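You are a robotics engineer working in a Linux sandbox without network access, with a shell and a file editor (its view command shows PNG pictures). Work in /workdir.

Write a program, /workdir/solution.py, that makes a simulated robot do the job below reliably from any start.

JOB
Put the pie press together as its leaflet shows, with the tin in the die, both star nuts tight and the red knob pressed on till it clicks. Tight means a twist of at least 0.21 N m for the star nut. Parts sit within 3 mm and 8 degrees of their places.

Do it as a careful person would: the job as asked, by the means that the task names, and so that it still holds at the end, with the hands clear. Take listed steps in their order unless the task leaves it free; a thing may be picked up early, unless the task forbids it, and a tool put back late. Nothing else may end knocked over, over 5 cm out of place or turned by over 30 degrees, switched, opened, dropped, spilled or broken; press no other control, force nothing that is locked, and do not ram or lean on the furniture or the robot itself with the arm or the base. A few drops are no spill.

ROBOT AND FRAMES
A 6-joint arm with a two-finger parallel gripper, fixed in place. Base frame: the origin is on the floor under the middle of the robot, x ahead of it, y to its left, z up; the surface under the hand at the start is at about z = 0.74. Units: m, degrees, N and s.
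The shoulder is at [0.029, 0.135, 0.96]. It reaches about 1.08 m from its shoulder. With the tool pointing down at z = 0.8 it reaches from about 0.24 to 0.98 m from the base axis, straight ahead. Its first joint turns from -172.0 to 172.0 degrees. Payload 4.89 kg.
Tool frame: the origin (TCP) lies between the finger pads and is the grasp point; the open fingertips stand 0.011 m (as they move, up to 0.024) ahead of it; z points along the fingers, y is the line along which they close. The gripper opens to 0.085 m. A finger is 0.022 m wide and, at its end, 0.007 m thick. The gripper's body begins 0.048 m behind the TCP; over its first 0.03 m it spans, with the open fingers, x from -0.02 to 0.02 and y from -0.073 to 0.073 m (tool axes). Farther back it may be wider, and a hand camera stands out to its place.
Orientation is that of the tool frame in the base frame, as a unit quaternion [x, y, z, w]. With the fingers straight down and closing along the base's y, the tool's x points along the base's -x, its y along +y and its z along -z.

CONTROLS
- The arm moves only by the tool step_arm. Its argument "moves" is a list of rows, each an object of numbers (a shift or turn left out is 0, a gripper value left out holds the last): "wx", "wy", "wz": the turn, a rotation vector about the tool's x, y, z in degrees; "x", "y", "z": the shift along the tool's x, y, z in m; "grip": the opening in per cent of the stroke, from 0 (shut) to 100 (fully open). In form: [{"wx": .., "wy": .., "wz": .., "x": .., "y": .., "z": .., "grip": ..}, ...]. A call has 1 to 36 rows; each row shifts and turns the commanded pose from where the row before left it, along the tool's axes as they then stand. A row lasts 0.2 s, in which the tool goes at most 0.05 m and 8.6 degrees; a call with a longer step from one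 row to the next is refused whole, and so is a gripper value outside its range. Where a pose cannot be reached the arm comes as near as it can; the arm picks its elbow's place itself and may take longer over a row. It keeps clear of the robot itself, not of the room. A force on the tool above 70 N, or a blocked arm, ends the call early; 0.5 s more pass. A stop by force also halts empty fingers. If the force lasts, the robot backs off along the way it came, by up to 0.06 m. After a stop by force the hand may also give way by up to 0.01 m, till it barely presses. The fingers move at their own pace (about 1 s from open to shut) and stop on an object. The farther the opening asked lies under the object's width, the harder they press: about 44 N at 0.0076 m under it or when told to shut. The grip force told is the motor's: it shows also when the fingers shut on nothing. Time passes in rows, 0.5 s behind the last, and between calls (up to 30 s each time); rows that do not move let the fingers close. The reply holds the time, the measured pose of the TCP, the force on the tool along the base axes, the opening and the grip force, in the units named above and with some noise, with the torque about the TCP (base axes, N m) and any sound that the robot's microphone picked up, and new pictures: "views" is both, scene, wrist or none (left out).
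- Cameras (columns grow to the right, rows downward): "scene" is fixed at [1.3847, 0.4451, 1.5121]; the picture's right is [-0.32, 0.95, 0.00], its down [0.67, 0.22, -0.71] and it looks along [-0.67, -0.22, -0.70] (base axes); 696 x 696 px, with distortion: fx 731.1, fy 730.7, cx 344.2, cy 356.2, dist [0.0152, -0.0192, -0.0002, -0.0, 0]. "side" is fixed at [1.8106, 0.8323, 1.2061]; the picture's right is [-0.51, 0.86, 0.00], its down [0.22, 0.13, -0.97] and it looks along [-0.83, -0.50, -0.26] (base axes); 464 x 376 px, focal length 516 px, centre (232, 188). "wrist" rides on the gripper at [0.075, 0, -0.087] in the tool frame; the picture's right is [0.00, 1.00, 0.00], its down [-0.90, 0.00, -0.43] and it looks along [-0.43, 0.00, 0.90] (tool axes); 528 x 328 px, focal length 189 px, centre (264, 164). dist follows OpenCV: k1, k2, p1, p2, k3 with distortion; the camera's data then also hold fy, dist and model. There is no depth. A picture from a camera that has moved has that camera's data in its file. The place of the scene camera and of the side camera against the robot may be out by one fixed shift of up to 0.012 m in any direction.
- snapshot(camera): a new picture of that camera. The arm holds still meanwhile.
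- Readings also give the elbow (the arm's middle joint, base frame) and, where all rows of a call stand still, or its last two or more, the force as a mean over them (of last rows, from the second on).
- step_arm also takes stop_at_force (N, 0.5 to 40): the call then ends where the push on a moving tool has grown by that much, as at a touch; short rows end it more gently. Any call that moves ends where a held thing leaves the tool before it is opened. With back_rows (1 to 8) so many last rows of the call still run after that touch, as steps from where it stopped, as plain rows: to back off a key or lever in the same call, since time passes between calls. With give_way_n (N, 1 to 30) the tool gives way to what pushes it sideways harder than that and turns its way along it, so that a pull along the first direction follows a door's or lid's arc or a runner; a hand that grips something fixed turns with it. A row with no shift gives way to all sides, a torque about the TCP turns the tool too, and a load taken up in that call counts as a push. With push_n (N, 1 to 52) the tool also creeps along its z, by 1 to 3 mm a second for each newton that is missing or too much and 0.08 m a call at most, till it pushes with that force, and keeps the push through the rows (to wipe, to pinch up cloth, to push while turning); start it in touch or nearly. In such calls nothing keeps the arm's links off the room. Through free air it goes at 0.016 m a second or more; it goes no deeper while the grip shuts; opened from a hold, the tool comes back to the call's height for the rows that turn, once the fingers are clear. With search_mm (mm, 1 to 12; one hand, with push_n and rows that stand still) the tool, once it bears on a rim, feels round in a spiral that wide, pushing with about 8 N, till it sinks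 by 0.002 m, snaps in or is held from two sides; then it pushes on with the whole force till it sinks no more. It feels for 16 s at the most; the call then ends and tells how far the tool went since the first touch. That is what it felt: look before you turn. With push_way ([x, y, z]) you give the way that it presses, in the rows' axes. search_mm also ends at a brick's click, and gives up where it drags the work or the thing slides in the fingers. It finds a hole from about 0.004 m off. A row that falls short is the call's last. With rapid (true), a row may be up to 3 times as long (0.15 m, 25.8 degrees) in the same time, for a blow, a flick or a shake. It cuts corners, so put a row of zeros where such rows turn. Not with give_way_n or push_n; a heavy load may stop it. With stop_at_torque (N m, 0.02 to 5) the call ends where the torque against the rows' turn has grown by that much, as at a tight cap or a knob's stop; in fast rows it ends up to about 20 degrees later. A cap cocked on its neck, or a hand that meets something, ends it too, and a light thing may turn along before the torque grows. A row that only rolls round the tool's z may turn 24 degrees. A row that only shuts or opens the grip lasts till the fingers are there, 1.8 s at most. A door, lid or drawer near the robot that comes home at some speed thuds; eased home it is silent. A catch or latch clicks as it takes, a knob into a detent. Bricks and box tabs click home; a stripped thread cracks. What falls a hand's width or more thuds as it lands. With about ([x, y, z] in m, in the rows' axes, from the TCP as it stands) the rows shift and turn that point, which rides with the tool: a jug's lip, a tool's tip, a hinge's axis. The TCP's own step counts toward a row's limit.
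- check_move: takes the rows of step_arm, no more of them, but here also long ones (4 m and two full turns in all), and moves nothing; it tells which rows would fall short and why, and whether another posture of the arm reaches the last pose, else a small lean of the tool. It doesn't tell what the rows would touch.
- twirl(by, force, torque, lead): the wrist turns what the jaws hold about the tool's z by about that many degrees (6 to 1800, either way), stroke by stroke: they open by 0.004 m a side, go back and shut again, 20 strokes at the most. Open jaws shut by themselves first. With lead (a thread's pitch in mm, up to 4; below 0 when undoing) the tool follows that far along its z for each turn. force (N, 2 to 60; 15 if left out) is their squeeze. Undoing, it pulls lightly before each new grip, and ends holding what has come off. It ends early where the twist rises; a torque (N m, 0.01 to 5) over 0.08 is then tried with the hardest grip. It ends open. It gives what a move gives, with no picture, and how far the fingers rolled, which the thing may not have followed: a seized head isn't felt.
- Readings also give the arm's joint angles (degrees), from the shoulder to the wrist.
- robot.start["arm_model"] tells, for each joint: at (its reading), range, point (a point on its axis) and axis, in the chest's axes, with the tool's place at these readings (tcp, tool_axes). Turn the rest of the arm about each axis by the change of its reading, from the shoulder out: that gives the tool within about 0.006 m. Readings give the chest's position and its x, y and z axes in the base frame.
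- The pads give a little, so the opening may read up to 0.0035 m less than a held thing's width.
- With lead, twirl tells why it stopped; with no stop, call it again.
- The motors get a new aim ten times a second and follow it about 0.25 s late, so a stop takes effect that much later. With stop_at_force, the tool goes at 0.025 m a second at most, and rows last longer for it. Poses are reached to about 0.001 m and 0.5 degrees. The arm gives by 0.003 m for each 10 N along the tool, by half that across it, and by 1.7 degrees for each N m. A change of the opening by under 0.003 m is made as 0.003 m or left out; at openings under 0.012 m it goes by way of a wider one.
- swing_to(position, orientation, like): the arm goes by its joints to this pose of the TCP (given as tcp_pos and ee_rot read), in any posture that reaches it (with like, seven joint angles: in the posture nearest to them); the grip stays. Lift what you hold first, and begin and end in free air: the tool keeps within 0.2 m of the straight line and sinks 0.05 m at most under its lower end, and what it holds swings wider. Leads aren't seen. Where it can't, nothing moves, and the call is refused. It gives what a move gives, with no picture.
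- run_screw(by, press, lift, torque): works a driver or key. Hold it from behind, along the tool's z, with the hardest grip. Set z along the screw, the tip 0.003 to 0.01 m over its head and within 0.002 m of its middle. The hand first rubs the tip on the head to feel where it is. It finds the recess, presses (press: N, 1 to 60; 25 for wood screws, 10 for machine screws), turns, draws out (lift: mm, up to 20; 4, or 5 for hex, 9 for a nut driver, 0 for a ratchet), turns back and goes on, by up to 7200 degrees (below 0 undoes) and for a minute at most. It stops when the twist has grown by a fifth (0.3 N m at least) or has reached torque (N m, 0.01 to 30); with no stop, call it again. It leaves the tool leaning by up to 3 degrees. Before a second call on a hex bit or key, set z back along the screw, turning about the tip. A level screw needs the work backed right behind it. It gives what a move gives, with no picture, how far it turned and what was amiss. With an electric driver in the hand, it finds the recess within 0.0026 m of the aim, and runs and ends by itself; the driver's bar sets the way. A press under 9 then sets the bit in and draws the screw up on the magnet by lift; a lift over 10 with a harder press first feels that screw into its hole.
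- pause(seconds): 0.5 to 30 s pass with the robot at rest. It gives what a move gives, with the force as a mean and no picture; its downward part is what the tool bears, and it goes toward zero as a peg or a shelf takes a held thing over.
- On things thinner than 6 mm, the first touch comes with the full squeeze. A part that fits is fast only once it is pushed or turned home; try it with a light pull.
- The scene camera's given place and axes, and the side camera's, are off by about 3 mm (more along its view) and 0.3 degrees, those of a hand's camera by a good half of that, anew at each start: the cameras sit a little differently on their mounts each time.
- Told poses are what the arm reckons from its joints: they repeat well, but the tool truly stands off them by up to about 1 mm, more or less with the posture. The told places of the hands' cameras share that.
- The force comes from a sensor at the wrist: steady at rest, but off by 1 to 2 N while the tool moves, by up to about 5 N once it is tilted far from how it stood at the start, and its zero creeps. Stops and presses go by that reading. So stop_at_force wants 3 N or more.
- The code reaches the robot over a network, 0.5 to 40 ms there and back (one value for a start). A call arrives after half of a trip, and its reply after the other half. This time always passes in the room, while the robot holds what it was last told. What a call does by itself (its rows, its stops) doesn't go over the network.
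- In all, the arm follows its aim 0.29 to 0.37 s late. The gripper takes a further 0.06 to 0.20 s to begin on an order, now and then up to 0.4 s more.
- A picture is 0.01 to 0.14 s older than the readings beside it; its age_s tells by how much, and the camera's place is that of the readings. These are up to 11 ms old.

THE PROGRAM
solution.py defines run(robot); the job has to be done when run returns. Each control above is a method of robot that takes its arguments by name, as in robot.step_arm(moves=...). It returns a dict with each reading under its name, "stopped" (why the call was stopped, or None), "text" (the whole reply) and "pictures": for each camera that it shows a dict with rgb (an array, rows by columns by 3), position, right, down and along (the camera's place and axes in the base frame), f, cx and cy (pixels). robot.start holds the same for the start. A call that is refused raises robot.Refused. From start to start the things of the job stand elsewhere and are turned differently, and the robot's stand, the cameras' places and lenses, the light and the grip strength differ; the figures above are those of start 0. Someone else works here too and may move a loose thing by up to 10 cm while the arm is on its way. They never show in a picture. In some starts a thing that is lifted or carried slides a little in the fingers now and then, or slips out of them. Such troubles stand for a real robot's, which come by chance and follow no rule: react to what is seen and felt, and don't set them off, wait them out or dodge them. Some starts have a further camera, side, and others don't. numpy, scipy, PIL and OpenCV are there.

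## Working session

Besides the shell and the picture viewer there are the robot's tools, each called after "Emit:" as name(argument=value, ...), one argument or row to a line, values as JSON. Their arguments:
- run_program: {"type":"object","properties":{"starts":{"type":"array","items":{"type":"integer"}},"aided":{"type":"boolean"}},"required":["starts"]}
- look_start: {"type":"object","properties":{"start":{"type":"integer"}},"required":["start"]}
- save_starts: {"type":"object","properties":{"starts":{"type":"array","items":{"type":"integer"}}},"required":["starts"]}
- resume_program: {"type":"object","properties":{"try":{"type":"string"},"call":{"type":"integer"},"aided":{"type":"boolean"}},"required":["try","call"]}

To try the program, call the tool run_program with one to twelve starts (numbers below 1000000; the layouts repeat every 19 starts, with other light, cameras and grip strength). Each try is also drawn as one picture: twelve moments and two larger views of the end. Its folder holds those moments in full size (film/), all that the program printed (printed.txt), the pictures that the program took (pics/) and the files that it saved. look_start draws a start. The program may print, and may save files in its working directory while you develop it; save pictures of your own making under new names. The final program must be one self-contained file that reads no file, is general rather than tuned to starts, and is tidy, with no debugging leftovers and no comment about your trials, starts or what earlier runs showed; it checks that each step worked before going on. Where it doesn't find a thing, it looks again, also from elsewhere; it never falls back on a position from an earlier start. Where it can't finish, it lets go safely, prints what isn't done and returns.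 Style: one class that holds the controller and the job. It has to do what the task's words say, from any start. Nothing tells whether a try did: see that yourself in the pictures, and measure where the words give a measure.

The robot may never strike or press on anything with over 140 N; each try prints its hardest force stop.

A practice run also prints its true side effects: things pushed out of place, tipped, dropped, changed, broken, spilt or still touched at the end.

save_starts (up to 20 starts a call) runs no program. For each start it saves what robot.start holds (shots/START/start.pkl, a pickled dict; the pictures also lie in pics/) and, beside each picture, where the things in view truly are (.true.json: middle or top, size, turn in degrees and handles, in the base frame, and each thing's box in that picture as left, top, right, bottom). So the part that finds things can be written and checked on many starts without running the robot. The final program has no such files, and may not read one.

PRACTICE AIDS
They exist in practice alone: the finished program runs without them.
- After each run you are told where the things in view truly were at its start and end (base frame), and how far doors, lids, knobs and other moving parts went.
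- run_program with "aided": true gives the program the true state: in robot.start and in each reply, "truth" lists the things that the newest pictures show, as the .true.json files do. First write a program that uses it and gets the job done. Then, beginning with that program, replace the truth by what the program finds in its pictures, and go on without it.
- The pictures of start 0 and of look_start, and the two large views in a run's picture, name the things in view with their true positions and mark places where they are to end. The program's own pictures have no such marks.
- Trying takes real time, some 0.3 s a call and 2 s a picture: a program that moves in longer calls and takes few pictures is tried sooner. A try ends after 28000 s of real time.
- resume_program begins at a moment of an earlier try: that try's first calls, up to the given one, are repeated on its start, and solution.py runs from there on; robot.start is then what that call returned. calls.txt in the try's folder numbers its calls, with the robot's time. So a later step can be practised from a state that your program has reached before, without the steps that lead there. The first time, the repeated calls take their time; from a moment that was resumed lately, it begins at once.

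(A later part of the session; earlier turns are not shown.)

Emit:
run_program(
  starts=[5,7,8,10,13,1,9,11,14,15,17,12],
  aided=true,
)

```text
start 5: the program ran to its end; ended at 1786 s after 458 calls; force stops 0; side effects: none; picture: runs/017_start5/film.png
truly, at the start (base frame, m): pie press base middle [0.7, 0.156, 0.81], turned 178.0 degrees; bottom die middle [0.977, -0.04, 0.758], turned 63.0 degrees; party pie tin middle [0.874, -0.014, 0.751], turned 19.0 degrees; crimping plate middle [0.814, 0.275, 0.756], turned -172.0 degrees; top punch middle [0.502, 0.143, 0.802], turned 174.0 degrees; crosshead middle [0.597, 0.275, 0.748], turned -15.0 degrees; guide bush middle [0.52, -0.002, 0.751], turned 163.0 degrees; stop collar middle [0.561, 0.097, 0.746], turned 15.0 degrees; spacer sleeve middle [0.919, 0.2, 0.761], turned 8.0 degrees; spacer sleeve middle [0.879, 0.151, 0.761], turned -159.0 degrees; star nut middle [0.468, -0.052, 0.748], turned -85.0 degrees; star nut middle [0.424, 0.039, 0.748], turned 38.0 degrees; palm knob middle [0.752, 0.061, 0.757], turned 6.0 degrees; pie press leaflet middle [0.741, -0.192, 0.873], turned 180.0 degrees; plate rest middle [0.814, 0.275, 0.746], turned -172.0 degrees
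truly, at the end (base frame, m): pie press base middle [0.7, 0.156, 0.81], turned 178.0 degrees; bottom die middle [0.7, 0.155, 0.777], turned 12.0 degrees; party pie tin middle [0.866, -0.065, 0.751], turned 26.0 degrees; crimping plate middle [0.814, 0.275, 0.756], turned -172.0 degrees; top punch middle [0.502, 0.143, 0.802], turned 174.0 degrees; crosshead middle [0.597, 0.275, 0.748], turned -15.0 degrees; guide bush middle [0.52, -0.002, 0.751], turned 163.0 degrees; stop collar middle [0.561, 0.097, 0.746], turned 15.0 degrees; spacer sleeve middle [0.919, 0.2, 0.761], turned 8.0 degrees; spacer sleeve middle [0.879, 0.151, 0.761], turned -159.0 degrees; star nut middle [0.468, -0.052, 0.748], turned -85.0 degrees; star nut middle [0.424, 0.039, 0.748], turned 38.0 degrees; palm knob middle [0.752, 0.061, 0.757], turned 6.0 degrees; pie press leaflet middle [0.741, -0.192, 0.873], turned 180.0 degrees; white pastry box left lid wing middle [1.107, 0.088, 0.741], turned to 0.0 degrees (shut 90.0, open 0.0); white pastry box lid flap middle [1.012, 0.185, 0.741], turned to 0.0 degrees (shut 90.0, open 0.0)
truly, parts that move: white pastry box lid flap turns from 90 (shut) to 0 (open) degrees: 0 at the start, 0 to 0 on the way, 0 at the end; white pastry box lid turns from 90 (shut) to 0 (open) degrees: 0 at the start, 0 to 0 on the way, 0 at the end; white pastry box left lid wing turns from 90 (shut) to 0 (open) degrees: 0 at the start, 0 to 0 on the way, 0 at the end
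Stopped: the tin would not go into its place. Not done: fit the tin, fit the plate, fit the punch, fit the sleeve, fit the sleeve, fit the crosshead, fit the bush, fit the nut, fit the nut, fit the collar, fit the knob, tighten the nuts, press the knob home.

start 7: the program ran to its end; ended at 1400 s after 401 calls; force stops 0; side effects: none; picture: runs/017_start7/film.png
truly, at the start (base frame, m): pie press base middle [0.477, -0.617, 0.81], turned -11.0 degrees; bottom die middle [0.615, -0.756, 0.758], turned -154.0 degrees; party pie tin middle [0.654, -0.659, 0.751], turned 73.0 degrees; crimping plate middle [0.668, -0.467, 0.756], turned 167.0 degrees; top punch middle [0.255, -0.78, 0.802], turned -13.0 degrees; crosshead middle [0.307, -0.471, 0.748], turned -179.0 degrees; guide bush middle [0.277, -0.538, 0.751], turned 146.0 degrees; stop collar middle [0.528, -0.478, 0.746], turned 179.0 degrees; spacer sleeve middle [0.812, -0.713, 0.761], turned -17.0 degrees; spacer sleeve middle [0.704, -0.57, 0.761], turned -97.0 degrees; star nut middle [0.326, -0.747, 0.748], turned 61.0 degrees; star nut middle [0.529, -0.765, 0.748], turned -55.0 degrees; palm knob middle [0.256, -0.684, 0.757], turned 63.0 degrees
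truly, at the end (base frame, m): 
truly, parts that move: white pastry box lid flap turns from 90 (shut) to 0 (open) degrees: 0 at the start, 0 to 0 on the way, 0 at the end; white pastry box left lid wing turns from 90 (shut) to 0 (open) degrees: 0 at the start, 0 to 0 on the way, 0 at the end
Stopped: the tin would not go into its place. Not done: fit the tin, fit the plate, fit the punch, fit the sleeve, fit the sleeve, fit the crosshead, fit the bush, fit the nut, fit the nut, fit the collar, fit the knob, tighten the nuts, press the knob home.

start 8: the program ran to its end; ended at 1777 s after 458 calls; force stops 0; side effects: none; picture: runs/017_start8/film.png
truly, at the start (base frame, m): pie press base middle [0.713, 0.184, 0.81], turned -177.0 degrees; bottom die middle [0.999, 0.014, 0.758], turned 155.0 degrees; party pie tin middle [0.885, 0.218, 0.751], turned -158.0 degrees; crimping plate middle [0.796, 0.346, 0.756], turned -169.0 degrees; top punch middle [0.703, 0.022, 0.802], turned 3.0 degrees; crosshead middle [0.544, 0.374, 0.748], turned 171.0 degrees; guide bush middle [0.464, 0.089, 0.751], turned -57.0 degrees; stop collar middle [0.558, 0.195, 0.746], turned 84.0 degrees; spacer sleeve middle [0.559, 0.079, 0.761], turned 46.0 degrees; spacer sleeve middle [0.787, 0.068, 0.761], turned 135.0 degrees; star nut middle [0.439, 0.289, 0.748], turned -87.0 degrees; star nut middle [0.552, 0.012, 0.748], turned 146.0 degrees; palm knob middle [0.726, 0.085, 0.757], turned -73.0 degrees; pie press leaflet middle [0.653, -0.141, 0.873], turned -175.0 degrees; plate rest middle [0.796, 0.346, 0.746], turned -169.0 degrees
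truly, at the end (base frame, m): pie press base middle [0.713, 0.184, 0.81], turned -177.0 degrees; bottom die middle [0.713, 0.184, 0.777], turned 92.0 degrees; party pie tin middle [0.923, 0.285, 0.751], turned -160.0 degrees; crimping plate middle [0.796, 0.346, 0.756], turned -169.0 degrees; top punch middle [0.703, 0.022, 0.802], turned 3.0 degrees; crosshead middle [0.544, 0.374, 0.748], turned 171.0 degrees; guide bush middle [0.464, 0.089, 0.751], turned -57.0 degrees; stop collar middle [0.558, 0.195, 0.746], turned 84.0 degrees; spacer sleeve middle [0.559, 0.079, 0.761], turned 46.0 degrees; spacer sleeve middle [0.787, 0.068, 0.761], turned 135.0 degrees; star nut middle [0.439, 0.289, 0.748], turned -87.0 degrees; star nut middle [0.552, 0.012, 0.748], turned 146.0 degrees; palm knob middle [0.726, 0.085, 0.757], turned -73.0 degrees; plate rest middle [0.796, 0.346, 0.746], turned -169.0 degrees; white pastry box lid flap middle [1.012, 0.235, 0.741], turned to 0.0 degrees (shut 90.0, open 0.0); white pastry box lid middle [1.11, 0.235, 0.741], turned to 0.0 degrees (shut 90.0, open 0.0)
truly, parts that move: white pastry box lid flap turns from 90 (shut) to 0 (open) degrees: 0 at the start, 0 to 0 on the way, 0 at the end; white pastry box lid turns from 90 (shut) to 0 (open) degrees: 0 at the start, 0 to 0 on the way, 0 at the end; white pastry box left lid wing turns from 90 (shut) to 0 (open) degrees: 0 at the start, 0 to 0 on the way, 0 at the end; white pastry box right lid wing turns from 90 (shut) to 0 (open) degrees: 0 at the start, 0 to 0 on the way, 0 at the end
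Stopped: the tin would not go into its place. Not done: fit the tin, fit the plate, fit the punch, fit the sleeve, fit the sleeve, fit the crosshead, fit the bush, fit the nut, fit the nut, fit the collar, fit the knob, tighten the nuts, press the knob home.

start 10: the program ran to its end; ended at 1805 s after 483 calls; force stops 0; side effects: none; picture: runs/017_start10/film.png
truly, at the start (base frame, m): pie press base middle [0.73, 0.175, 0.81], turned 180.0 degrees; bottom die middle [0.881, 0.23, 0.758], turned 2.0 degrees; party pie tin middle [1.004, 0.12, 0.751], turned -64.0 degrees; crimping plate middle [0.842, 0.343, 0.756], turned -165.0 degrees; top punch middle [0.648, 0.083, 0.802], turned 77.0 degrees; crosshead middle [0.573, 0.36, 0.748], turned 174.0 degrees; guide bush middle [0.574, 0.045, 0.751], turned 40.0 degrees; stop collar middle [0.499, 0.187, 0.746], turned -101.0 degrees; spacer sleeve middle [0.897, 0.133, 0.761], turned 141.0 degrees; spacer sleeve middle [0.673, 0.299, 0.761], turned 72.0 degrees; star nut middle [0.597, 0.171, 0.748], turned 88.0 degrees; star nut middle [0.715, 0.076, 0.748], turned 111.0 degrees; palm knob middle [0.587, 0.261, 0.757], turned -43.0 degrees
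truly, at the end (base frame, m): pie press base middle [0.73, 0.175, 0.81], turned 180.0 degrees; bottom die middle [0.729, 0.175, 0.777], turned 159.0 degrees; party pie tin middle [0.978, 0.122, 0.751], turned -56.0 degrees; crimping plate middle [0.842, 0.343, 0.756], turned -165.0 degrees; top punch middle [0.648, 0.083, 0.802], turned 77.0 degrees; crosshead middle [0.573, 0.36, 0.748], turned 174.0 degrees; guide bush middle [0.574, 0.045, 0.751], turned 40.0 degrees; stop collar middle [0.499, 0.187, 0.746], turned -101.0 degrees; spacer sleeve middle [0.897, 0.133, 0.761], turned 141.0 degrees; spacer sleeve middle [0.673, 0.299, 0.761], turned 72.0 degrees; star nut middle [0.597, 0.171, 0.748], turned 88.0 degrees; star nut middle [0.715, 0.076, 0.748], turned 111.0 degrees; palm knob middle [0.587, 0.261, 0.757], turned -43.0 degrees; white pastry box lid flap middle [1.062, 0.235, 0.741], turned to 0.0 degrees (shut 90.0, open 0.0); white pastry box left lid wing middle [1.157, 0.138, 0.741], turned to 0.0 degrees (shut 90.0, open 0.0); plate rest middle [0.842, 0.343, 0.746], turned -165.0 degrees
truly, parts that move: white pastry box lid flap turns from 90 (shut) to 0 (open) degrees: 0 at the start, 0 to 0 on the way, 0 at the end; white pastry box lid turns from 90 (shut) to 0 (open) degrees: 0 at the start, 0 to 0 on the way, 0 at the end; white pastry box left lid wing turns from 90 (shut) to 0 (open) degrees: 0 at the start, 0 to 0 on the way, 0 at the end
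Stopped: the tin would not go into its place. Not done: fit the tin, fit the plate, fit the punch, fit the sleeve, fit the sleeve, fit the crosshead, fit the bush, fit the nut, fit the nut, fit the collar, fit the knob, tighten the nuts, press the knob home.

start 13: the program ran to its end; ended at 1543 s after 536 calls; force stops 0; side effects: none; picture: runs/017_start13/film.png
truly, at the start (base frame, m): pie press base middle [0.68, 0.125, 0.81], turned 180.0 degrees; bottom die middle [0.835, 0.145, 0.758], turned -130.0 degrees; party pie tin middle [0.747, 0.002, 0.751], turned 96.0 degrees; crimping plate middle [0.805, 0.303, 0.756], turned 173.0 degrees; top punch middle [0.516, 0.17, 0.802], turned 112.0 degrees; crosshead middle [0.593, 0.301, 0.748], turned -180.0 degrees; guide bush middle [0.509, -0.04, 0.751], turned 180.0 degrees; stop collar middle [0.517, 0.046, 0.746], turned -33.0 degrees; spacer sleeve middle [0.861, 0.064, 0.761], turned 154.0 degrees; spacer sleeve middle [0.793, 0.227, 0.761], turned -86.0 degrees; star nut middle [0.605, 0.225, 0.748], turned 128.0 degrees; star nut middle [0.44, 0.115, 0.748], turned -154.0 degrees; palm knob middle [0.622, 0.002, 0.757], turned 160.0 degrees; pie press leaflet middle [0.79, -0.194, 0.873], turned -177.0 degrees
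truly, at the end (base frame, m): pie press base middle [0.68, 0.125, 0.81], turned 180.0 degrees; bottom die middle [0.679, 0.125, 0.777], turned -158.0 degrees; party pie tin middle [0.68, 0.124, 0.784], turned 130.0 degrees; crimping plate middle [0.68, 0.125, 0.799], turned 180.0 degrees; top punch middle [0.681, 0.125, 0.837], turned 112.0 degrees; crosshead middle [0.68, 0.125, 0.854], turned 180.0 degrees; guide bush middle [0.681, 0.125, 0.861], turned -76.0 degrees; stop collar middle [0.681, 0.125, 0.878], turned -49.0 degrees; spacer sleeve middle [0.752, 0.125, 0.824], turned 153.0 degrees; spacer sleeve middle [0.608, 0.125, 0.825], turned -132.0 degrees; star nut middle [0.608, 0.125, 0.87], turned -160.0 degrees; star nut middle [0.752, 0.125, 0.87], turned -76.0 degrees; palm knob middle [0.681, 0.125, 0.904], turned 175.0 degrees; plate rest middle [0.805, 0.303, 0.746], turned 173.0 degrees; pie press leaflet middle [0.79, -0.194, 0.873], turned -177.0 degrees; white pastry box lid flap middle [1.012, 0.185, 0.741], turned to 0.0 degrees (shut 90.0, open 0.0)
truly, parts that move: white pastry box lid flap turns from 90 (shut) to 0 (open) degrees: 0 at the start, 0 to 0 on the way, 0 at the end; white pastry box lid turns from 90 (shut) to 0 (open) degrees: 0 at the start, 0 to 0 on the way, 0 at the end; white pastry box left lid wing turns from 90 (shut) to 0 (open) degrees: 0 at the start, 0 to 0 on the way, 0 at the end; white pastry box right lid wing turns from 90 (shut) to 0 (open) degrees: 0 at the start, 0 to 0 on the way, 0 at the end
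The pie press is put together.

start 1: the program ran to its end; ended at 1829 s after 466 calls; force stops 0; side effects: none; picture: runs/017_start1/film.png
truly, at the start (base frame, m): pie press base middle [0.669, 0.185, 0.81], turned -177.0 degrees; bottom die middle [0.645, 0.053, 0.758], turned 78.0 degrees; party pie tin middle [0.848, 0.04, 0.751], turned 79.0 degrees; crimping plate middle [0.802, 0.312, 0.756], turned -170.0 degrees; top punch middle [0.457, 0.044, 0.802], turned -55.0 degrees; crosshead middle [0.581, 0.341, 0.748], turned 179.0 degrees; guide bush middle [0.712, 0.393, 0.751], turned 150.0 degrees; stop collar middle [0.561, 0.092, 0.746], turned 132.0 degrees; spacer sleeve middle [0.806, 0.107, 0.761], turned -48.0 degrees; spacer sleeve middle [0.871, 0.135, 0.761], turned -65.0 degrees; star nut middle [0.437, 0.376, 0.748], turned -127.0 degrees; star nut middle [0.512, 0.23, 0.748], turned 70.0 degrees; palm knob middle [0.634, 0.283, 0.757], turned 105.0 degrees; plate rest middle [0.802, 0.312, 0.746], turned -170.0 degrees; pie press leaflet middle [0.713, -0.124, 0.873], turned 178.0 degrees
truly, at the end (base frame, m): pie press base middle [0.669, 0.185, 0.81], turned -177.0 degrees; bottom die middle [0.669, 0.185, 0.777], turned 109.0 degrees; party pie tin middle [0.804, 0.013, 0.751], turned 75.0 degrees; crimping plate middle [0.802, 0.312, 0.756], turned -170.0 degrees; top punch middle [0.457, 0.044, 0.802], turned -55.0 degrees; crosshead middle [0.581, 0.341, 0.748], turned 179.0 degrees; guide bush middle [0.712, 0.393, 0.751], turned 150.0 degrees; stop collar middle [0.561, 0.092, 0.746], turned 132.0 degrees; spacer sleeve middle [0.806, 0.107, 0.761], turned -48.0 degrees; spacer sleeve middle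 [0.871, 0.135, 0.761], turned -65.0 degrees; star nut middle [0.437, 0.376, 0.748], turned -127.0 degrees; star nut middle [0.512, 0.23, 0.748], turned 70.0 degrees; palm knob middle [0.634, 0.283, 0.757], turned 105.0 degrees; pie press leaflet middle [0.713, -0.124, 0.873], turned 178.0 degrees; plate rest middle [0.802, 0.312, 0.746], turned -170.0 degrees; white pastry box lid flap middle [1.012, 0.235, 0.741], turned to 0.0 degrees (shut 90.0, open 0.0)
truly, parts that move: white pastry box lid flap turns from 90 (shut) to 0 (open) degrees: 0 at the start, 0 to 0 on the way, 0 at the end; white pastry box lid turns from 90 (shut) to 0 (open) degrees: 0 at the start, 0 to 0 on the way, 0 at the end
Stopped: the tin would not go into its place. Not done: fit the tin, fit the plate, fit the punch, fit the sleeve, fit the sleeve, fit the crosshead, fit the bush, fit the nut, fit the nut, fit the collar, fit the knob, tighten the nuts, press the knob home.

start 9: the program ran to its end; ended at 925 s after 281 calls; force stops 0; side effects: none; picture: runs/017_start9/film.png
truly, at the start (base frame, m): pie press base middle [0.63, 0.075, 0.81], turned -180.0 degrees; bottom die middle [0.797, 0.017, 0.758], turned 149.0 degrees; party pie tin middle [0.904, -0.012, 0.751], turned 155.0 degrees; crimping plate middle [0.768, 0.244, 0.756], turned 176.0 degrees; top punch middle [0.484, 0.15, 0.802], turned -177.0 degrees; crosshead middle [0.509, 0.245, 0.748], turned 179.0 degrees; guide bush middle [0.563, 0.295, 0.751], turned 179.0 degrees; stop collar middle [0.523, -0.03, 0.746], turned -112.0 degrees; spacer sleeve middle [0.783, 0.096, 0.761], turned 57.0 degrees; spacer sleeve middle [0.905, 0.072, 0.761], turned 37.0 degrees; star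 nut middle [0.457, -0.034, 0.748], turned -103.0 degrees; star nut middle [0.387, -0.094, 0.748], turned -95.0 degrees; palm knob middle [0.566, 0.172, 0.757], turned 129.0 degrees; pie press leaflet middle [0.609, -0.233, 0.873], turned 178.0 degrees
truly, at the end (base frame, m): pie press base middle [0.63, 0.075, 0.81], turned 180.0 degrees; bottom die middle [0.631, 0.075, 0.777], turned 60.0 degrees; party pie tin middle [0.783, -0.081, 0.751], turned 114.0 degrees; crimping plate middle [0.768, 0.244, 0.756], turned 176.0 degrees; top punch middle [0.484, 0.15, 0.802], turned -177.0 degrees; crosshead middle [0.509, 0.245, 0.748], turned 179.0 degrees; guide bush middle [0.563, 0.295, 0.751], turned 179.0 degrees; stop collar middle [0.523, -0.03, 0.746], turned -112.0 degrees; spacer sleeve middle [0.783, 0.096, 0.761], turned 57.0 degrees; spacer sleeve middle [0.905, 0.072, 0.761], turned 37.0 degrees; star nut middle [0.457, -0.034, 0.748], turned -103.0 degrees; star nut middle [0.387, -0.094, 0.748], turned -95.0 degrees; palm knob middle [0.566, 0.172, 0.757], turned 129.0 degrees; pie press leaflet middle [0.609, -0.233, 0.873], turned 178.0 degrees; white pastry box lid flap middle [0.962, 0.135, 0.741], turned to 0.0 degrees (shut 90.0, open 0.0); plate rest middle [0.768, 0.244, 0.746], turned 176.0 degrees
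truly, parts that move: white pastry box lid flap turns from 90 (shut) to 0 (open) degrees: 0 at the start, 0 to 0 on the way, 0 at the end; white pastry box lid turns from 90 (shut) to 0 (open) degrees: 0 at the start, 0 to 0 on the way, 0 at the end; white pastry box left lid wing turns from 90 (shut) to 0 (open) degrees: 0 at the start, 0 to 0 on the way, 0 at the end
Stopped: the tin would not go into its place. Not done: fit the tin, fit the plate, fit the punch, fit the sleeve, fit the sleeve, fit the crosshead, fit the bush, fit the nut, fit the nut, fit the collar, fit the knob, tighten the nuts, press the knob home.

start 11: the program ran to its end; ended at 1796 s after 482 calls; force stops 0; side effects: none; picture: runs/017_start11/film.png
truly, at the start (base frame, m): pie press base middle [0.682, 0.175, 0.81], turned -169.0 degrees; bottom die middle [0.959, 0.031, 0.758], turned 110.0 degrees; party pie tin middle [0.898, 0.217, 0.751], turned -82.0 degrees; crimping plate middle [0.803, 0.318, 0.756], turned -175.0 degrees; top punch middle [0.562, 0.014, 0.802], turned 53.0 degrees; crosshead middle [0.589, 0.316, 0.748], turned 176.0 degrees; guide bush middle [0.53, 0.252, 0.751], turned -48.0 degrees; stop collar middle [0.502, 0.096, 0.746], turned 106.0 degrees; spacer sleeve middle [0.911, 0.126, 0.761], turned 34.0 degrees; spacer sleeve middle [0.836, 0.157, 0.761], turned 36.0 degrees; star nut middle [0.453, 0.261, 0.748], turned 57.0 degrees; star nut middle [0.632, 0.037, 0.748], turned -69.0 degrees; palm knob middle [0.706, 0.031, 0.757], turned -15.0 degrees; pie press leaflet middle [0.661, -0.163, 0.873], turned 180.0 degrees
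truly, at the end (base frame, m): pie press base middle [0.682, 0.175, 0.81], turned -169.0 degrees; bottom die middle [0.682, 0.176, 0.777], turned 32.0 degrees; party pie tin middle [0.898, 0.196, 0.751], turned -80.0 degrees; crimping plate middle [0.803, 0.318, 0.756], turned -175.0 degrees; top punch middle [0.562, 0.014, 0.802], turned 53.0 degrees; crosshead middle [0.589, 0.316, 0.748], turned 176.0 degrees; guide bush middle [0.53, 0.252, 0.751], turned -48.0 degrees; stop collar middle [0.502, 0.096, 0.746], turned 106.0 degrees; spacer sleeve middle [0.911, 0.126, 0.761], turned 34.0 degrees; spacer sleeve middle [0.836, 0.157, 0.761], turned 36.0 degrees; star nut middle [0.453, 0.261, 0.748], turned 57.0 degrees; star nut middle [0.632, 0.037, 0.748], turned -69.0 degrees; palm knob middle [0.706, 0.031, 0.757], turned -15.0 degrees; white pastry box lid flap middle [1.012, 0.235, 0.741], turned to 0.0 degrees (shut 90.0, open 0.0); plate rest middle [0.803, 0.318, 0.746], turned -175.0 degrees; white pastry box left lid wing middle [1.107, 0.138, 0.741], turned to 0.0 degrees (shut 90.0, open 0.0)
truly, parts that move: white pastry box lid flap turns from 90 (shut) to 0 (open) degrees: 0 at the start, 0 to 0 on the way, 0 at the end; white pastry box lid turns from 90 (shut) to 0 (open) degrees: 0 at the start, 0 to 0 on the way, 0 at the end; white pastry box left lid wing turns from 90 (shut) to 0 (open) degrees: 0 at the start, 0 to 0 on the way, 0 at the end
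Stopped: the tin would not go into its place. Not done: fit the tin, fit the plate, fit the punch, fit the sleeve, fit the sleeve, fit the crosshead, fit the bush, fit the nut, fit the nut, fit the collar, fit the knob, tighten the nuts, press the knob home.

start 14: the program ran to its end; ended at 1775 s after 464 calls; force stops 0; side effects: none; picture: runs/017_start14/film.png
truly, at the start (base frame, m): pie press base middle [0.684, 0.126, 0.81], turned -11.0 degrees; bottom die middle [0.976, -0.006, 0.758], turned 93.0 degrees; party pie tin middle [0.867, 0.074, 0.751], turned -61.0 degrees; crimping plate middle [0.775, 0.273, 0.756], turned 161.0 degrees; top punch middle [0.376, -0.016, 0.802], turned 60.0 degrees; crosshead middle [0.473, 0.227, 0.748], turned 73.0 degrees; guide bush middle [0.612, 0.253, 0.751], turned -84.0 degrees; stop collar middle [0.367, 0.154, 0.746], turned 94.0 degrees; spacer sleeve middle [0.901, 0.18, 0.761], turned 126.0 degrees; spacer sleeve middle [0.595, -0.009, 0.761], turned -41.0 degrees; star nut middle [0.446, 0.046, 0.748], turned -30.0 degrees; star nut middle [0.554, 0.248, 0.748], turned 146.0 degrees; palm knob middle [0.524, 0.072, 0.757], turned 13.0 degrees
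truly, at the end (base frame, m): pie press base middle [0.684, 0.126, 0.81], turned -11.0 degrees; bottom die middle [0.684, 0.127, 0.777], turned 19.0 degrees; party pie tin middle [0.818, 0.032, 0.751], turned -48.0 degrees; crimping plate middle [0.775, 0.273, 0.756], turned 161.0 degrees; top punch middle [0.376, -0.016, 0.802], turned 60.0 degrees; crosshead middle [0.473, 0.227, 0.748], turned 73.0 degrees; guide bush middle [0.612, 0.253, 0.751], turned -84.0 degrees; stop collar middle [0.367, 0.154, 0.746], turned 94.0 degrees; spacer sleeve middle [0.901, 0.18, 0.761], turned 126.0 degrees; spacer sleeve middle [0.595, -0.009, 0.761], turned -41.0 degrees; star nut middle [0.446, 0.046, 0.748], turned -30.0 degrees; star nut middle [0.554, 0.248, 0.748], turned 146.0 degrees; palm knob middle [0.524, 0.072, 0.757], turned 13.0 degrees; pie press leaflet middle [0.644, -0.162, 0.873], turned -174.0 degrees; white pastry box lid flap middle [0.962, 0.185, 0.741], turned to 0.0 degrees (shut 90.0, open 0.0); white pastry box left lid wing middle [1.057, 0.088, 0.741], turned to 0.0 degrees (shut 90.0, open 0.0)
truly, parts that move: white pastry box lid flap turns from 90 (shut) to 0 (open) degrees: 0 at the start, 0 to 0 on the way, 0 at the end; white pastry box lid turns from 90 (shut) to 0 (open) degrees: 0 at the start, 0 to 0 on the way, 0 at the end; white pastry box left lid wing turns from 90 (shut) to 0 (open) degrees: 0 at the start, 0 to 0 on the way, 0 at the end
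Stopped: the tin would not go into its place. Not done: fit the tin, fit the plate, fit the punch, fit the sleeve, fit the sleeve, fit the crosshead, fit the bush, fit the nut, fit the nut, fit the collar, fit the knob, tighten the nuts, press the knob home.

start 15: the program ran to its end; ended at 1740 s after 454 calls; force stops 0; side effects: none; picture: runs/017_start15/film.png
truly, at the start (base frame, m): pie press base middle [0.686, 0.171, 0.81], turned 175.0 degrees; bottom die middle [0.912, 0.231, 0.758], turned 136.0 degrees; party pie tin middle [0.961, 0.097, 0.751], turned 22.0 degrees; crimping plate middle [0.821, 0.347, 0.756], turned 166.0 degrees; top punch middle [0.532, 0.215, 0.802], turned -54.0 degrees; crosshead middle [0.576, 0.346, 0.748], turned 177.0 degrees; guide bush middle [0.493, 0.04, 0.751], turned 60.0 degrees; stop collar middle [0.76, 0.005, 0.746], turned 103.0 degrees; spacer sleeve middle [0.831, 0.234, 0.761], turned -68.0 degrees; spacer sleeve middle [0.84, 0.157, 0.761], turned 31.0 degrees; star nut middle [0.501, 0.132, 0.748], turned 38.0 degrees; star nut middle [0.603, 0.264, 0.748], turned 81.0 degrees; palm knob middle [0.687, 0.063, 0.757], turned 123.0 degrees; pie press leaflet middle [0.729, -0.139, 0.873], turned 176.0 degrees; plate rest middle [0.821, 0.347, 0.746], turned 166.0 degrees
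truly, at the end (base frame, m): pie press base middle [0.686, 0.171, 0.81], turned 175.0 degrees; bottom die middle [0.687, 0.171, 0.777], turned 99.0 degrees; party pie tin middle [0.819, 0.014, 0.751], turned -135.0 degrees; crimping plate middle [0.821, 0.347, 0.756], turned 166.0 degrees; top punch middle [0.532, 0.215, 0.802], turned -54.0 degrees; crosshead middle [0.576, 0.346, 0.748], turned 177.0 degrees; guide bush middle [0.493, 0.04, 0.751], turned 60.0 degrees; stop collar middle [0.76, 0.005, 0.746], turned 103.0 degrees; spacer sleeve middle [0.831, 0.234, 0.761], turned -68.0 degrees; spacer sleeve middle [0.84, 0.157, 0.761], turned 31.0 degrees; star nut middle [0.501, 0.132, 0.748], turned 38.0 degrees; star nut middle [0.603, 0.264, 0.748], turned 81.0 degrees; palm knob middle [0.687, 0.063, 0.757], turned 123.0 degrees; pie press leaflet middle [0.729, -0.139, 0.873], turned 176.0 degrees; white pastry box lid flap middle [1.012, 0.235, 0.741], turned to 0.0 degrees (shut 90.0, open 0.0); white pastry box left lid wing middle [1.107, 0.138, 0.741], turned to 0.0 degrees (shut 90.0, open 0.0)
truly, parts that move: white pastry box lid flap turns from 90 (shut) to 0 (open) degrees: 0 at the start, 0 to 0 on the way, 0 at the end; white pastry box lid turns from 90 (shut) to 0 (open) degrees: 0 at the start, 0 to 0 on the way, 0 at the end; white pastry box left lid wing turns from 90 (shut) to 0 (open) degrees: 0 at the start, 0 to 0 on the way, 0 at the end
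Stopped: the tin would not go into its place. Not done: fit the tin, fit the plate, fit the punch, fit the sleeve, fit the sleeve, fit the crosshead, fit the bush, fit the nut, fit the nut, fit the collar, fit the knob, tighten the nuts, press the knob home.

start 17: the program ran to its end; ended at 1894 s after 490 calls; force stops 0; side effects: none; picture: runs/017_start17/film.png
truly, at the start (base frame, m): pie press base middle [0.742, 0.171, 0.81], turned 179.0 degrees; bottom die middle [0.968, 0.268, 0.758], turned 16.0 degrees; party pie tin middle [0.781, 0.06, 0.751], turned -56.0 degrees; crimping plate middle [0.799, 0.354, 0.756], turned -175.0 degrees; top punch middle [0.685, 0.056, 0.802], turned -146.0 degrees; crosshead middle [0.585, 0.247, 0.748], turned -93.0 degrees; guide bush middle [0.517, 0.303, 0.751], turned 107.0 degrees; stop collar middle [0.516, 0.188, 0.746], turned -149.0 degrees; spacer sleeve middle [0.828, 0.277, 0.761], turned 160.0 degrees; spacer sleeve middle [0.954, 0.086, 0.761], turned -148.0 degrees; star nut middle [0.673, 0.284, 0.748], turned -167.0 degrees; star nut middle [0.589, 0.075, 0.748], turned -154.0 degrees; palm knob middle [0.9, 0.084, 0.757], turned 96.0 degrees; pie press leaflet middle [0.813, -0.109, 0.873], turned -179.0 degrees
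truly, at the end (base frame, m): pie press base middle [0.742, 0.171, 0.81], turned 179.0 degrees; bottom die middle [0.742, 0.171, 0.777], turned 6.0 degrees; party pie tin middle [0.788, 0.056, 0.751], turned -63.0 degrees; crimping plate middle [0.799, 0.354, 0.756], turned -175.0 degrees; top punch middle [0.685, 0.056, 0.802], turned -146.0 degrees; crosshead middle [0.585, 0.247, 0.748], turned -93.0 degrees; guide bush middle [0.517, 0.303, 0.751], turned 107.0 degrees; stop collar middle [0.516, 0.188, 0.746], turned -149.0 degrees; spacer sleeve middle [0.828, 0.277, 0.761], turned 160.0 degrees; spacer sleeve middle [0.954, 0.086, 0.761], turned -148.0 degrees; star nut middle [0.673, 0.284, 0.748], turned -167.0 degrees; star nut middle [0.589, 0.075, 0.748], turned -154.0 degrees; palm knob middle [0.9, 0.084, 0.757], turned 96.0 degrees; pie press leaflet middle [0.813, -0.109, 0.873], turned -179.0 degrees; plate rest middle [0.799, 0.354, 0.746], turned -175.0 degrees; white pastry box lid flap middle [1.062, 0.235, 0.741], turned to 0.0 degrees (shut 90.0, open 0.0)
truly, parts that move: white pastry box lid flap turns from 90 (shut) to 0 (open) degrees: 0 at the start, 0 to 0 on the way, 0 at the end; white pastry box lid turns from 90 (shut) to 0 (open) degrees: 0 at the start, 0 to 0 on the way, 0 at the end
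Stopped: the tin would not go into its place. Not done: fit the tin, fit the plate, fit the punch, fit the sleeve, fit the sleeve, fit the crosshead, fit the bush, fit the nut, fit the nut, fit the collar, fit the knob, tighten the nuts, press the knob home.

start 12: the program ran to its end; ended at 963 s after 423 calls; force stops 0; side effects: none; picture: runs/017_start12/film.png
truly, at the start (base frame, m): pie press base middle [0.64, -0.173, 0.81], turned -135.0 degrees; bottom die middle [0.73, -0.002, 0.758], turned -70.0 degrees; party pie tin middle [0.883, -0.092, 0.751], turned 63.0 degrees; crimping plate middle [0.651, 0.069, 0.756], turned -124.0 degrees; top punch middle [0.652, -0.327, 0.802], turned -71.0 degrees; crosshead middle [0.435, -0.135, 0.748], turned -147.0 degrees; guide bush middle [0.533, -0.288, 0.751], turned -80.0 degrees; stop collar middle [0.692, -0.254, 0.746], turned 104.0 degrees; spacer sleeve middle [0.782, -0.202, 0.761], turned -137.0 degrees; spacer sleeve middle [0.837, -0.13, 0.761], turned 47.0 degrees; star nut middle [0.47, -0.256, 0.748], turned -17.0 degrees; star nut middle [0.52, -0.154, 0.748], turned 1.0 degrees; palm knob middle [0.776, -0.092, 0.757], turned 14.0 degrees; plate rest middle [0.651, 0.069, 0.746], turned -124.0 degrees; white pastry box lid flap middle [0.832, 0.104, 0.741], turned to 0.0 degrees (shut 90.0, open 0.0); white pastry box right lid wing middle [0.831, 0.24, 0.741], turned to 0.0 degrees (shut 90.0, open 0.0)
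truly, at the end (base frame, m): pie press base middle [0.64, -0.173, 0.81], turned -135.0 degrees; bottom die middle [0.639, -0.173, 0.777], turned -56.0 degrees; party pie tin middle [0.639, -0.173, 0.784], turned 61.0 degrees; crimping plate middle [0.64, -0.173, 0.799], turned -135.0 degrees; top punch middle [0.64, -0.173, 0.837], turned -54.0 degrees; crosshead middle [0.64, -0.173, 0.854], turned -135.0 degrees; guide bush middle [0.64, -0.173, 0.861], turned -39.0 degrees; stop collar middle [0.64, -0.173, 0.878], turned 57.0 degrees; spacer sleeve middle [0.691, -0.122, 0.824], turned -135.0 degrees; spacer sleeve middle [0.589, -0.224, 0.825], turned 48.0 degrees; star nut middle [0.691, -0.122, 0.87], turned -113.0 degrees; star nut middle [0.589, -0.224, 0.87], turned 8.0 degrees; palm knob middle [0.64, -0.173, 0.904], turned 14.0 degrees; plate rest middle [0.651, 0.069, 0.746], turned -124.0 degrees; pie press leaflet middle [0.838, -0.435, 0.873], turned -138.0 degrees
truly, parts that move: white pastry box lid flap turns from 90 (shut) to 0 (open) degrees: 0 at the start, 0 to 0 on the way, 0 at the end; white pastry box right lid wing turns from 90 (shut) to 0 (open) degrees: 0 at the start, 0 to 0 on the way, 0 at the end; white pastry box left lid wing turns from 90 (shut) to 0 (open) degrees: 0 at the start, 0 to 0 on the way, 0 at the end; white pastry box lid turns from 90 (shut) to 0 (open) degrees: 0 at the start, 0 to 0 on the way, 0 at the end
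The pie press is put together.
```

```bash
cd /workdir; grep -n "fit_part tin" runs/017_start1/log.txt; awk '/fit_part tin/{f=1} f' runs/017_start1/log.txt | head -40 | cut -c1-190; for s in 5 7 8 9 10 11 14 15 17; do echo == $s; awk '/fit_part tin/{f=1} f' runs/017_start$s/log.txt | grep -E "refine tin|fit  ->|insert|= (True|False)" | head -7 | cut -c1-110; done
```

```text
80:fit_part tin 0
fit_part tin 0
 plan_grasp tin <0.0 0.0 33.7 y0.0 t0.0>
 = <0.0 0.0 35.9 h-0.0 l0.0>
 pick tin <0.0 0.0 35.9 h-0.0 l0.0> 0.0505
  travel <848.5 39.6 832.5 h-0.0 l0.0> 0.0625
   #35 t83 st12 <849.0 40.1 832.3 h0.3 l0.0> F(0.7 -0.1 0.7) M(0.02 0.09 0.02) w62.4 g0 
  V14 #36 <848.9 40.2 832.5 h0.3 l0.1> 
  refine tin -> (<848.1 39.4 736.6 y-0.0 t0.0> 0.7574 144)
  #37 t85 st1 <848.4 40.1 824.2 h-0.1 l0.1> F(0.5 -0.3 0.8) M(0.04 0.07 0.01) w62.4 g0 
  #38 t88 st13,force=5 <848.9 40.4 772.2 h-0.2 l0.1> F(0.5 -0.5 0.6) M(0.08 0.06 0.02) w62.4 g0 
  V15 #39 <848.9 40.5 772.3 h-0.2 l0.2> 
  refine tin -> (<848.6 39.4 736.6 y-0.0 t0.0> 0.7057 195)
  #40 t91 st1 <848.6 40.3 772.5 h-0.2 l0.0> F(0.3 -0.5 0.6) M(0.08 0.07 0.02) w49.7 g22 
  V16 #41 <848.6 40.3 772.5 h-0.2 l0.2> 
  refine tin -> (<849.4 40.5 736.6 y-0.0 t0.0> 0.7541 184)
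  #42 t94 st6 <848.5 39.4 832.4 h-0.2 l0.0> F(0.4 -0.2 -0.2) M(0.03 0.06 0.00) w49.7 g22 
 = True
 insert <0.0 0.0 33.7 y0.0 t0.0>
  travel <667.6 184.9 943.5 h3.1 l0.0>
   #43 t97 st13 <667.8 184.6 943.2 h3.2 l0.2> F(0.8 0.0 0.1) M(0.01 0.11 0.02) w49.7 g22 
  V17 #44 <667.7 184.6 943.4 h3.2 l0.2> <668.5 184.7 907.5 y3.2 t0.2>[('tin', [0.668, 0.185, 0.922], 0.911, 82.0, 0)]
  fit  -> ([1e-05] 0.7532 182)
  fit  -> ([-4e-05] 0.8425 182)
  fit  -> ([7e-05, -2e-05, 0.06158] 0.5688 376)
  #45 t99 st1 <667.7 184.6 938.5 h3.2 l0.2> F(0.2 -0.1 0.2) M(0.01 0.02 0.02) w49.7 g22 
  #46 t105 st27,force=5 <668.1 184.4 830.5 h3.2 l0.2> F(-0.1 -0.3 -0.2) M(0.03 -0.01 0.01) w49.7 g22 
  #47 t108 st17,force=5 <668.0 184.5 815.9 h3.2 l0.2> F(-0.4 -0.2 0.8) M(0.03 -0.08 0.03) w49.7 g22 stopped in row 13: FORCE, as far along as the tool got
  #48 t126 st5,ush_n=8,h_way=(-0.001199 -3.263e-05 1),ch_mm=3.5 <669.6 186.5 816.1 h2.7 l0.1> F(-0.5 -0.1 8.0) M(-0.06 -0.02 -0.01) w49.7 g21 the tool went since the first touch: [0.0014, 0.
  #49 t127 st7,force=5 <669.6 186.3 816.1 h3.2 l0.0> F(-0.5 0.5 0.6) M(-0.08 -0.10 0.01) w49.7 g22 stopped in row 4: FORCE, as far along as the tool got
  #50 t144 st5,ush_n=8,h_way=(-0.001199 -3.263e-05 1),ch_mm=3.5 <670.3 185.3 816.1 h2.2 l0.3> F(-1.6 -0.5 7.8) M(-0.03 0.07 0.03) w49.7 g22 the tool went since the first touch: [0.0007, -0.0
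  #51 t146 st7,force=5 <670.1 185.1 816.2 h2.9 l0.4> F(0.4 0.2 0.8) M(-0.03 0.05 0.00) w49.7 g22 stopped in row 3: FORCE, as far along as the tool got
  #52 t163 st5,ush_n=8,h_way=(-0.001199 -3.263e-05 1),ch_mm=3.5 <670.7 187.5 815.7 h2.7 l0.2> F(-0.9 0.1 7.8) M(-0.02 0.06 -0.02) w49.7 g22 the tool went since the first touch: [0.0007, 0.00
  #53 t164 st6,force=5 <670.7 187.4 815.8 h3.3 l0.2> F(0.2 0.2 0.6) M(0.03 -0.05 -0.01) w49.7 g22 stopped in row 4: FORCE, as far along as the tool got
  #54 t182 st5,ush_n=8,h_way=(-0.001199 -3.263e-05 1),ch_mm=3.5 <669.4 187.1 816.0 h3.9 l0.3> F(-1.6 -1.1 7.8) M(-0.05 -0.07 -0.05) w49.7 g22 the tool went since the first touch: [-0.0017, -
  #55 t185 st13 <669.5 188.1 940.0 h2.5 l0.5> F(0.2 0.4 -0.1) M(-0.06 0.02 0.00) w49.7 g22 
 = <0.0 0.0 33.7 y0.0 t0.0>
 set_down <848.5 40.5 772.5 h-0.0 l0.0>
  travel <848.5 40.5 797.5 h-0.0 l0.0>
   #56 t188 st14 <849.9 40.7 797.5 h0.3 l0.4> F(0.2 0.1 0.5) M(0.00 0.01 0.02) w49.7 g22 
  #57 t193 st23,force=5 <849.6 41.0 773.2 h0.3 l0.4> F(-0.1 0.0 1.0) M(0.01 -0.01 0.02) w49.7 g22 stopped in row 21: FORCE, as far along as the tool got
== 5
  refine tin -> (<873.0 -13.6 736.6 y0.0 t0.0> 0.6963 144)
  refine tin -> (<874.0 -13.6 736.6 y0.0 t0.0> 0.7147 194)
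  refine tin -> (<874.0 -13.3 736.6 y0.0 t0.0> 0.7207 180)
 = True
 insert <0.0 0.0 33.7 y0.0 t0.0>
  fit  -> ([3e-05] 0.7232 180)
  fit  -> ([0.0018] 0.7074 180)
== 7
  refine tin -> (<654.2 -658.3 737.2 y0.0 t0.0> 0.7074 147)
  refine tin -> (<654.6 -658.5 737.2 y0.0 t0.0> 0.6682 196)
  refine tin -> (<653.8 -658.8 737.2 y0.0 t0.0> 0.6803 186)
 = True
 insert <0.0 0.0 33.7 y0.0 t0.0>
  fit  -> ([-0.0002] 0.6918 186)
  fit  -> ([-0.00055] 0.6213 186)
== 8
  refine tin -> (<884.4 218.5 736.5 y0.0 t0.0> 0.7497 171)
  refine tin -> (<884.8 217.8 736.5 y-0.0 t0.0> 0.6792 196)
  refine tin -> (<884.9 218.8 736.5 y-0.0 t0.0> 0.6623 182)
 = True
 insert <0.0 0.0 33.7 y0.0 t0.0>
  fit  -> ([4e-05] 0.6564 182)
  fit  -> ([-0.00022] 0.7744 182)
== 9
  refine tin -> (<902.7 -12.1 736.7 y0.0 t0.0> 0.7128 144)
  refine tin -> (<903.3 -12.2 736.7 y0.0 t0.0> 0.6703 196)
  refine tin -> (<903.2 -12.7 736.7 y-0.0 t0.0> 0.7009 186)
 = True
 insert <0.0 0.0 33.7 y0.0 t0.0>
  fit  -> ([4e-05] 0.7002 186)
  fit  -> ([-0.00025] 0.7526 186)
== 10
  refine tin -> (<1004.3 120.1 736.5 y-0.0 t0.0> 0.6246 196)
  refine tin -> (<1005.0 119.6 736.5 y0.0 t0.0> 0.562 208)
  refine tin -> (<1004.9 119.4 736.5 y0.0 t0.0> 0.5758 198)
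 = True
 insert <0.0 0.0 33.7 y0.0 t0.0>
  fit  -> ([-9e-05] 0.5804 198)
  fit  -> ([-0.0] 0.6619 198)
== 11
  refine tin -> (<897.5 218.3 736.7 y0.0 t0.0> 0.6542 144)
  refine tin -> (<897.8 217.6 736.7 y-0.0 t0.0> 0.6177 195)
  refine tin -> (<897.7 217.6 736.7 y-0.0 t0.0> 0.6601 183)
 = True
 insert <0.0 0.0 33.7 y0.0 t0.0>
  fit  -> ([0.00017] 0.6553 185)
  fit  -> ([-0.0005] 0.7509 185)
== 14
  refine tin -> (<866.7 75.0 736.8 y0.0 t0.0> 0.8098 170)
  refine tin -> (<866.4 74.9 736.8 y0.0 t0.0> 0.7991 197)
  refine tin -> (<866.5 75.5 736.8 y0.0 t0.0> 0.8165 184)
 = True
 insert <0.0 0.0 33.7 y0.0 t0.0>
  fit  -> ([1e-05] 0.7246 183)
  fit  -> ([-4e-05] 0.7168 183)
== 15
  refine tin -> (<960.3 97.0 736.5 y0.0 t0.0> 0.7683 144)
  refine tin -> (<960.8 97.0 736.5 y0.0 t0.0> 0.796 196)
  refine tin -> (<960.8 97.4 736.5 y0.0 t0.0> 0.8121 186)
 = True
 insert <0.0 0.0 33.7 y0.0 t0.0>
  fit  -> ([-9e-05] 0.8076 186)
  fit  -> ([-0.00194] 0.6255 186)
== 17
  refine tin -> (<780.5 60.6 736.6 y-0.0 t0.0> 0.7605 145)
  refine tin -> (<780.9 60.5 736.6 y-0.0 t0.0> 0.7449 196)
  refine tin -> (<781.0 60.6 736.6 y-0.0 t0.0> 0.7198 186)
 = True
 insert <0.0 0.0 33.7 y0.0 t0.0>
  fit  -> ([5e-05] 0.7192 186)
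  fit  -> ([-0.0001] 0.7804 186)
```

```bash
cd /workdir && grep -n -i "tin" src_ctx2/g_job.py | grep -v -i "fitting\|setting\|waiting\|resting\|rotating" | head; for r in 013_start4 013_start6 013_start7 013_start16; do awk '/fit_part tin/{f=1} /fit_part plate/{f=0} f' runs/$r/log.txt | grep -A12 "insert" | grep "#" | cut -c1-130 | head -8; echo; done; for s in 5 7 8 9 10 11 12 13 14 15 17; do echo == $s $(awk '/fit_part tin/{f=1} f' runs/017_start$s/log.txt | grep -E "FORCE|pick tin" | head -2 | cut -c1-85); done
```

```text
7:             ('die', 60, 15, 25, 19, 19), ('tin', 50.5, 5, 55, 33.7, 33.7), ('plate', 58, 6.5, 140, 54.8, 54.8),
13:STEPS = [('die', 0), ('tin', 0), ('plate', 0), ('punch', 0), ('sleeve', POST), ('sleeve', -POST), ('crosshead', 0),
232:        above = UP * (0.015 if kind == 'tin' else 0)
333:        end = goal[2, 3] + (self.base[2, 3] + facts.mouth - tips if part.kind == 'tin' else 0)
   #43 t87 st17 <606.4 156.4 850.3 h9.3 l0.3> F(0.0 0.4 0.3) M(-0.07 0.01 0.01) w49.7 g21 
  V18 #44 <606.3 156.3 850.5 h9.3 l0.3> <606.0 156.5 814.7 y24.1 t0.2>[('tin', [0.607, 0.157, 0.826], 0.815, 67.0, 0)]
  #45 t90 st4 <606.5 156.6 834.4 h9.3 l0.3> F(-0.5 -0.1 0.8) M(0.00 -0.05 0.02) w49.7 g21 
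  #46 t94 st17,force=5 <606.5 156.5 815.8 h9.3 l0.1> F(-0.4 0.2 1.9) M(-0.19 -0.01 0.02) w49.7 g21 stopped in row 17: FORCE, as fa
  V19 #47 <606.6 156.4 815.8 h9.2 l0.1> <606.4 156.5 780.0 y24.1 t0.1>[('tin', [0.607, 0.157, 0.791], 0.781, 67.0, 0)]
  #48 t96 st1 <606.5 156.6 815.8 h9.3 l0.1> F(-0.4 0.6 0.5) M(-0.10 -0.02 0.00) w62.4 g0 
  #49 t97 st6 <606.4 156.6 865.6 h9.3 l0.1> F(-0.4 0.5 -0.6) M(-0.08 -0.06 -0.01) w62.4 g0 

   #43 t86 st14 <682.5 185.5 852.3 h4.7 l0.4> F(-0.3 -0.2 -0.2) M(0.04 -0.01 -0.01) w50.5 g24 
  V18 #44 <682.4 185.5 852.0 h4.7 l0.3> <683.3 185.7 815.6 y4.8 t0.3>[('tin', [0.683, 0.186, 0.826], 0.815, 70.0, 0)]
  #45 t88 st5 <682.8 185.2 835.8 h4.7 l0.4> F(-0.2 -0.1 0.1) M(0.03 -0.02 -0.02) w50.5 g24 
  #46 t92 st17,force=5 <682.6 185.1 816.4 h4.7 l0.4> F(-0.3 0.0 0.2) M(0.03 -0.02 -0.01) w50.5 g24 stopped in row 17: FORCE, as fa
  V19 #47 <682.6 185.1 816.4 h4.6 l0.4> <683.7 185.1 780.0 y4.8 t0.3>[('tin', [0.683, 0.185, 0.791], 0.78, 70.0, 0)]
  #48 t94 st1 <682.6 185.1 816.4 h4.7 l0.4> F(-0.3 -0.1 0.3) M(0.06 -0.06 0.00) w63.1 g0 
  #49 t96 st6 <682.3 185.2 866.3 h4.7 l0.4> F(-0.4 0.0 -0.3) M(0.00 -0.04 -0.03) w63.1 g0 

   #45 t103 st16 <477.8 -617.6 851.8 h-71.0 l0.3> F(0.0 0.4 0.4) M(-0.05 -0.01 0.01) w50.4 g29 
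  V18 #46 <477.7 -617.5 851.6 h-71.2 l0.4> <478.1 -617.7 815.8 y-11.0 t0.2>[('tin', [0.477, -0.617, 0.827], 0.816, 62.0, 0)]
  #47 t105 st5 <476.6 -616.4 834.9 h-71.0 l0.2> F(0.2 -0.1 0.5) M(0.01 0.03 0.01) w50.4 g30 
  #48 t109 st17,force=5 <477.0 -616.5 817.0 h-71.0 l0.2> F(0.8 -0.2 1.6) M(-0.01 0.14 0.02) w50.4 g29 stopped in row 17: FORCE, as
  V19 #49 <477.0 -616.5 817.1 h-71.2 l0.4> <477.4 -616.7 781.3 y-11.1 t0.2>[('tin', [0.477, -0.617, 0.792], 0.781, 62.0, 0)]
  #50 t111 st1 <477.0 -616.5 817.1 h-71.6 l0.2> F(0.6 -0.1 0.4) M(0.00 0.10 0.01) w62.9 g0 
  #51 t113 st6 <477.2 -616.4 866.4 h-71.6 l0.2> F(-0.2 -0.4 -0.4) M(0.06 -0.03 0.00) w62.9 g0 

   #43 t87 st13 <617.0 122.9 851.6 h-46.5 l0.3> F(-0.5 0.3 0.2) M(-0.05 -0.08 0.01) w50.4 g20 
  V18 #44 <617.0 122.8 851.6 h-46.5 l0.3> <616.9 122.8 814.8 y-31.6 t0.3>[('tin', [0.617, 0.123, 0.826], 0.815, -49.0, 0)]
  #45 t89 st4 <617.2 123.0 835.9 h-46.5 l0.4> F(-0.2 0.4 0.2) M(-0.06 -0.03 -0.02) w50.4 g21 
  #46 t93 st17,force=5 <616.7 122.8 816.6 h-46.5 l0.3> F(-0.5 0.8 1.4) M(-0.14 -0.04 -0.01) w50.4 g20 stopped in row 16: FORCE, as
  V19 #47 <616.7 122.8 816.6 h-46.5 l0.3> <616.7 123.0 779.8 y-31.6 t0.2>[('tin', [0.617, 0.123, 0.79], 0.779, -49.0, 0)]
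  #48 t95 st1 <616.7 122.8 816.6 h-46.5 l0.3> F(-0.5 0.5 0.1) M(-0.13 -0.07 -0.01) w63.3 g0 
  #49 t97 st6 <616.9 122.9 866.4 h-46.5 l0.3> F(-0.2 0.0 0.0) M(-0.01 -0.04 -0.02) w63.3 g0 

== 5 pick tin <0.0 0.0 35.9 h-15.0 l0.0> 0.0505 #47 t108 st18,force=5 <700.0 156.2 816.2 h-2.1 l0.1> F(0.7 0.0 0.8) M(0.01 0.08 0.0
== 7 pick tin <0.0 0.0 35.9 h-60.0 l0.0> 0.0505 #47 t109 st17,force=5 <478.5 -616.6 817.1 h-71.0 l0.1> F(0.7 0.3 1.1) M(-0.05 0.05
== 8 pick tin <0.0 0.0 35.9 h-15.0 l0.0> 0.0505 #47 t110 st17,force=5 <712.6 184.1 815.9 h2.9 l0.2> F(-0.2 -1.1 1.9) M(0.11 -0.06 0
== 9 pick tin <0.0 0.0 35.9 h-0.0 l0.0> 0.0505 #42 t95 st17,force=5 <629.6 74.8 815.6 h-0.2 l0.4> F(-0.4 -0.8 0.7) M(0.14 -0.04 -0
== 10 pick tin <2.7 0.0 35.6 h-0.0 l10.0> 0.0505 #47 t106 st16,force=5 <725.2 175.5 817.4 h-0.4 l9.9> F(-0.4 0.3 0.7) M(-0.07 -0.02
== 11 pick tin <0.0 0.0 35.9 h-0.0 l0.0> 0.0505 #47 t105 st17,force=5 <682.4 175.5 816.0 h11.3 l0.0> F(-0.1 0.5 0.7) M(-0.05 -0.04
== 12 pick tin <0.0 0.0 35.9 h-0.0 l0.0> 0.0505 #65 t167 st17,force=5 <639.0 -174.1 815.6 h0.2 l0.1> F(0.3 0.5 -0.1) M(-0.08 0.03 0
== 13 pick tin <0.0 0.0 35.9 h-15.0 l0.0> 0.0505 #47 t103 st17,force=5 <679.6 125.0 815.8 h0.1 l0.3> F(-0.2 -0.1 0.6) M(-0.01 -0.04
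== 14 pick tin <0.0 -0.0 35.9 h15.0 l0.0> 0.0505 #49 t118 st17,force=5 <684.2 127.6 816.5 h4.1 l0.3> F(0.1 0.1 0.2) M(-0.02 -0.01 -0
== 15 pick tin <0.0 0.0 35.9 h-0.0 l0.0> 0.0505 #47 t112 st17,force=5 <686.0 170.6 816.2 h-4.7 l0.3> F(-0.1 -0.2 -0.1) M(0.01 -0.03
== 17 pick tin <0.0 0.0 35.9 h-30.0 l0.0> 0.0505 #47 t108 st17,force=5 <741.6 170.4 815.8 h-0.6 l0.3> F(-0.5 0.2 0.3) M(-0.02 -0.03
```

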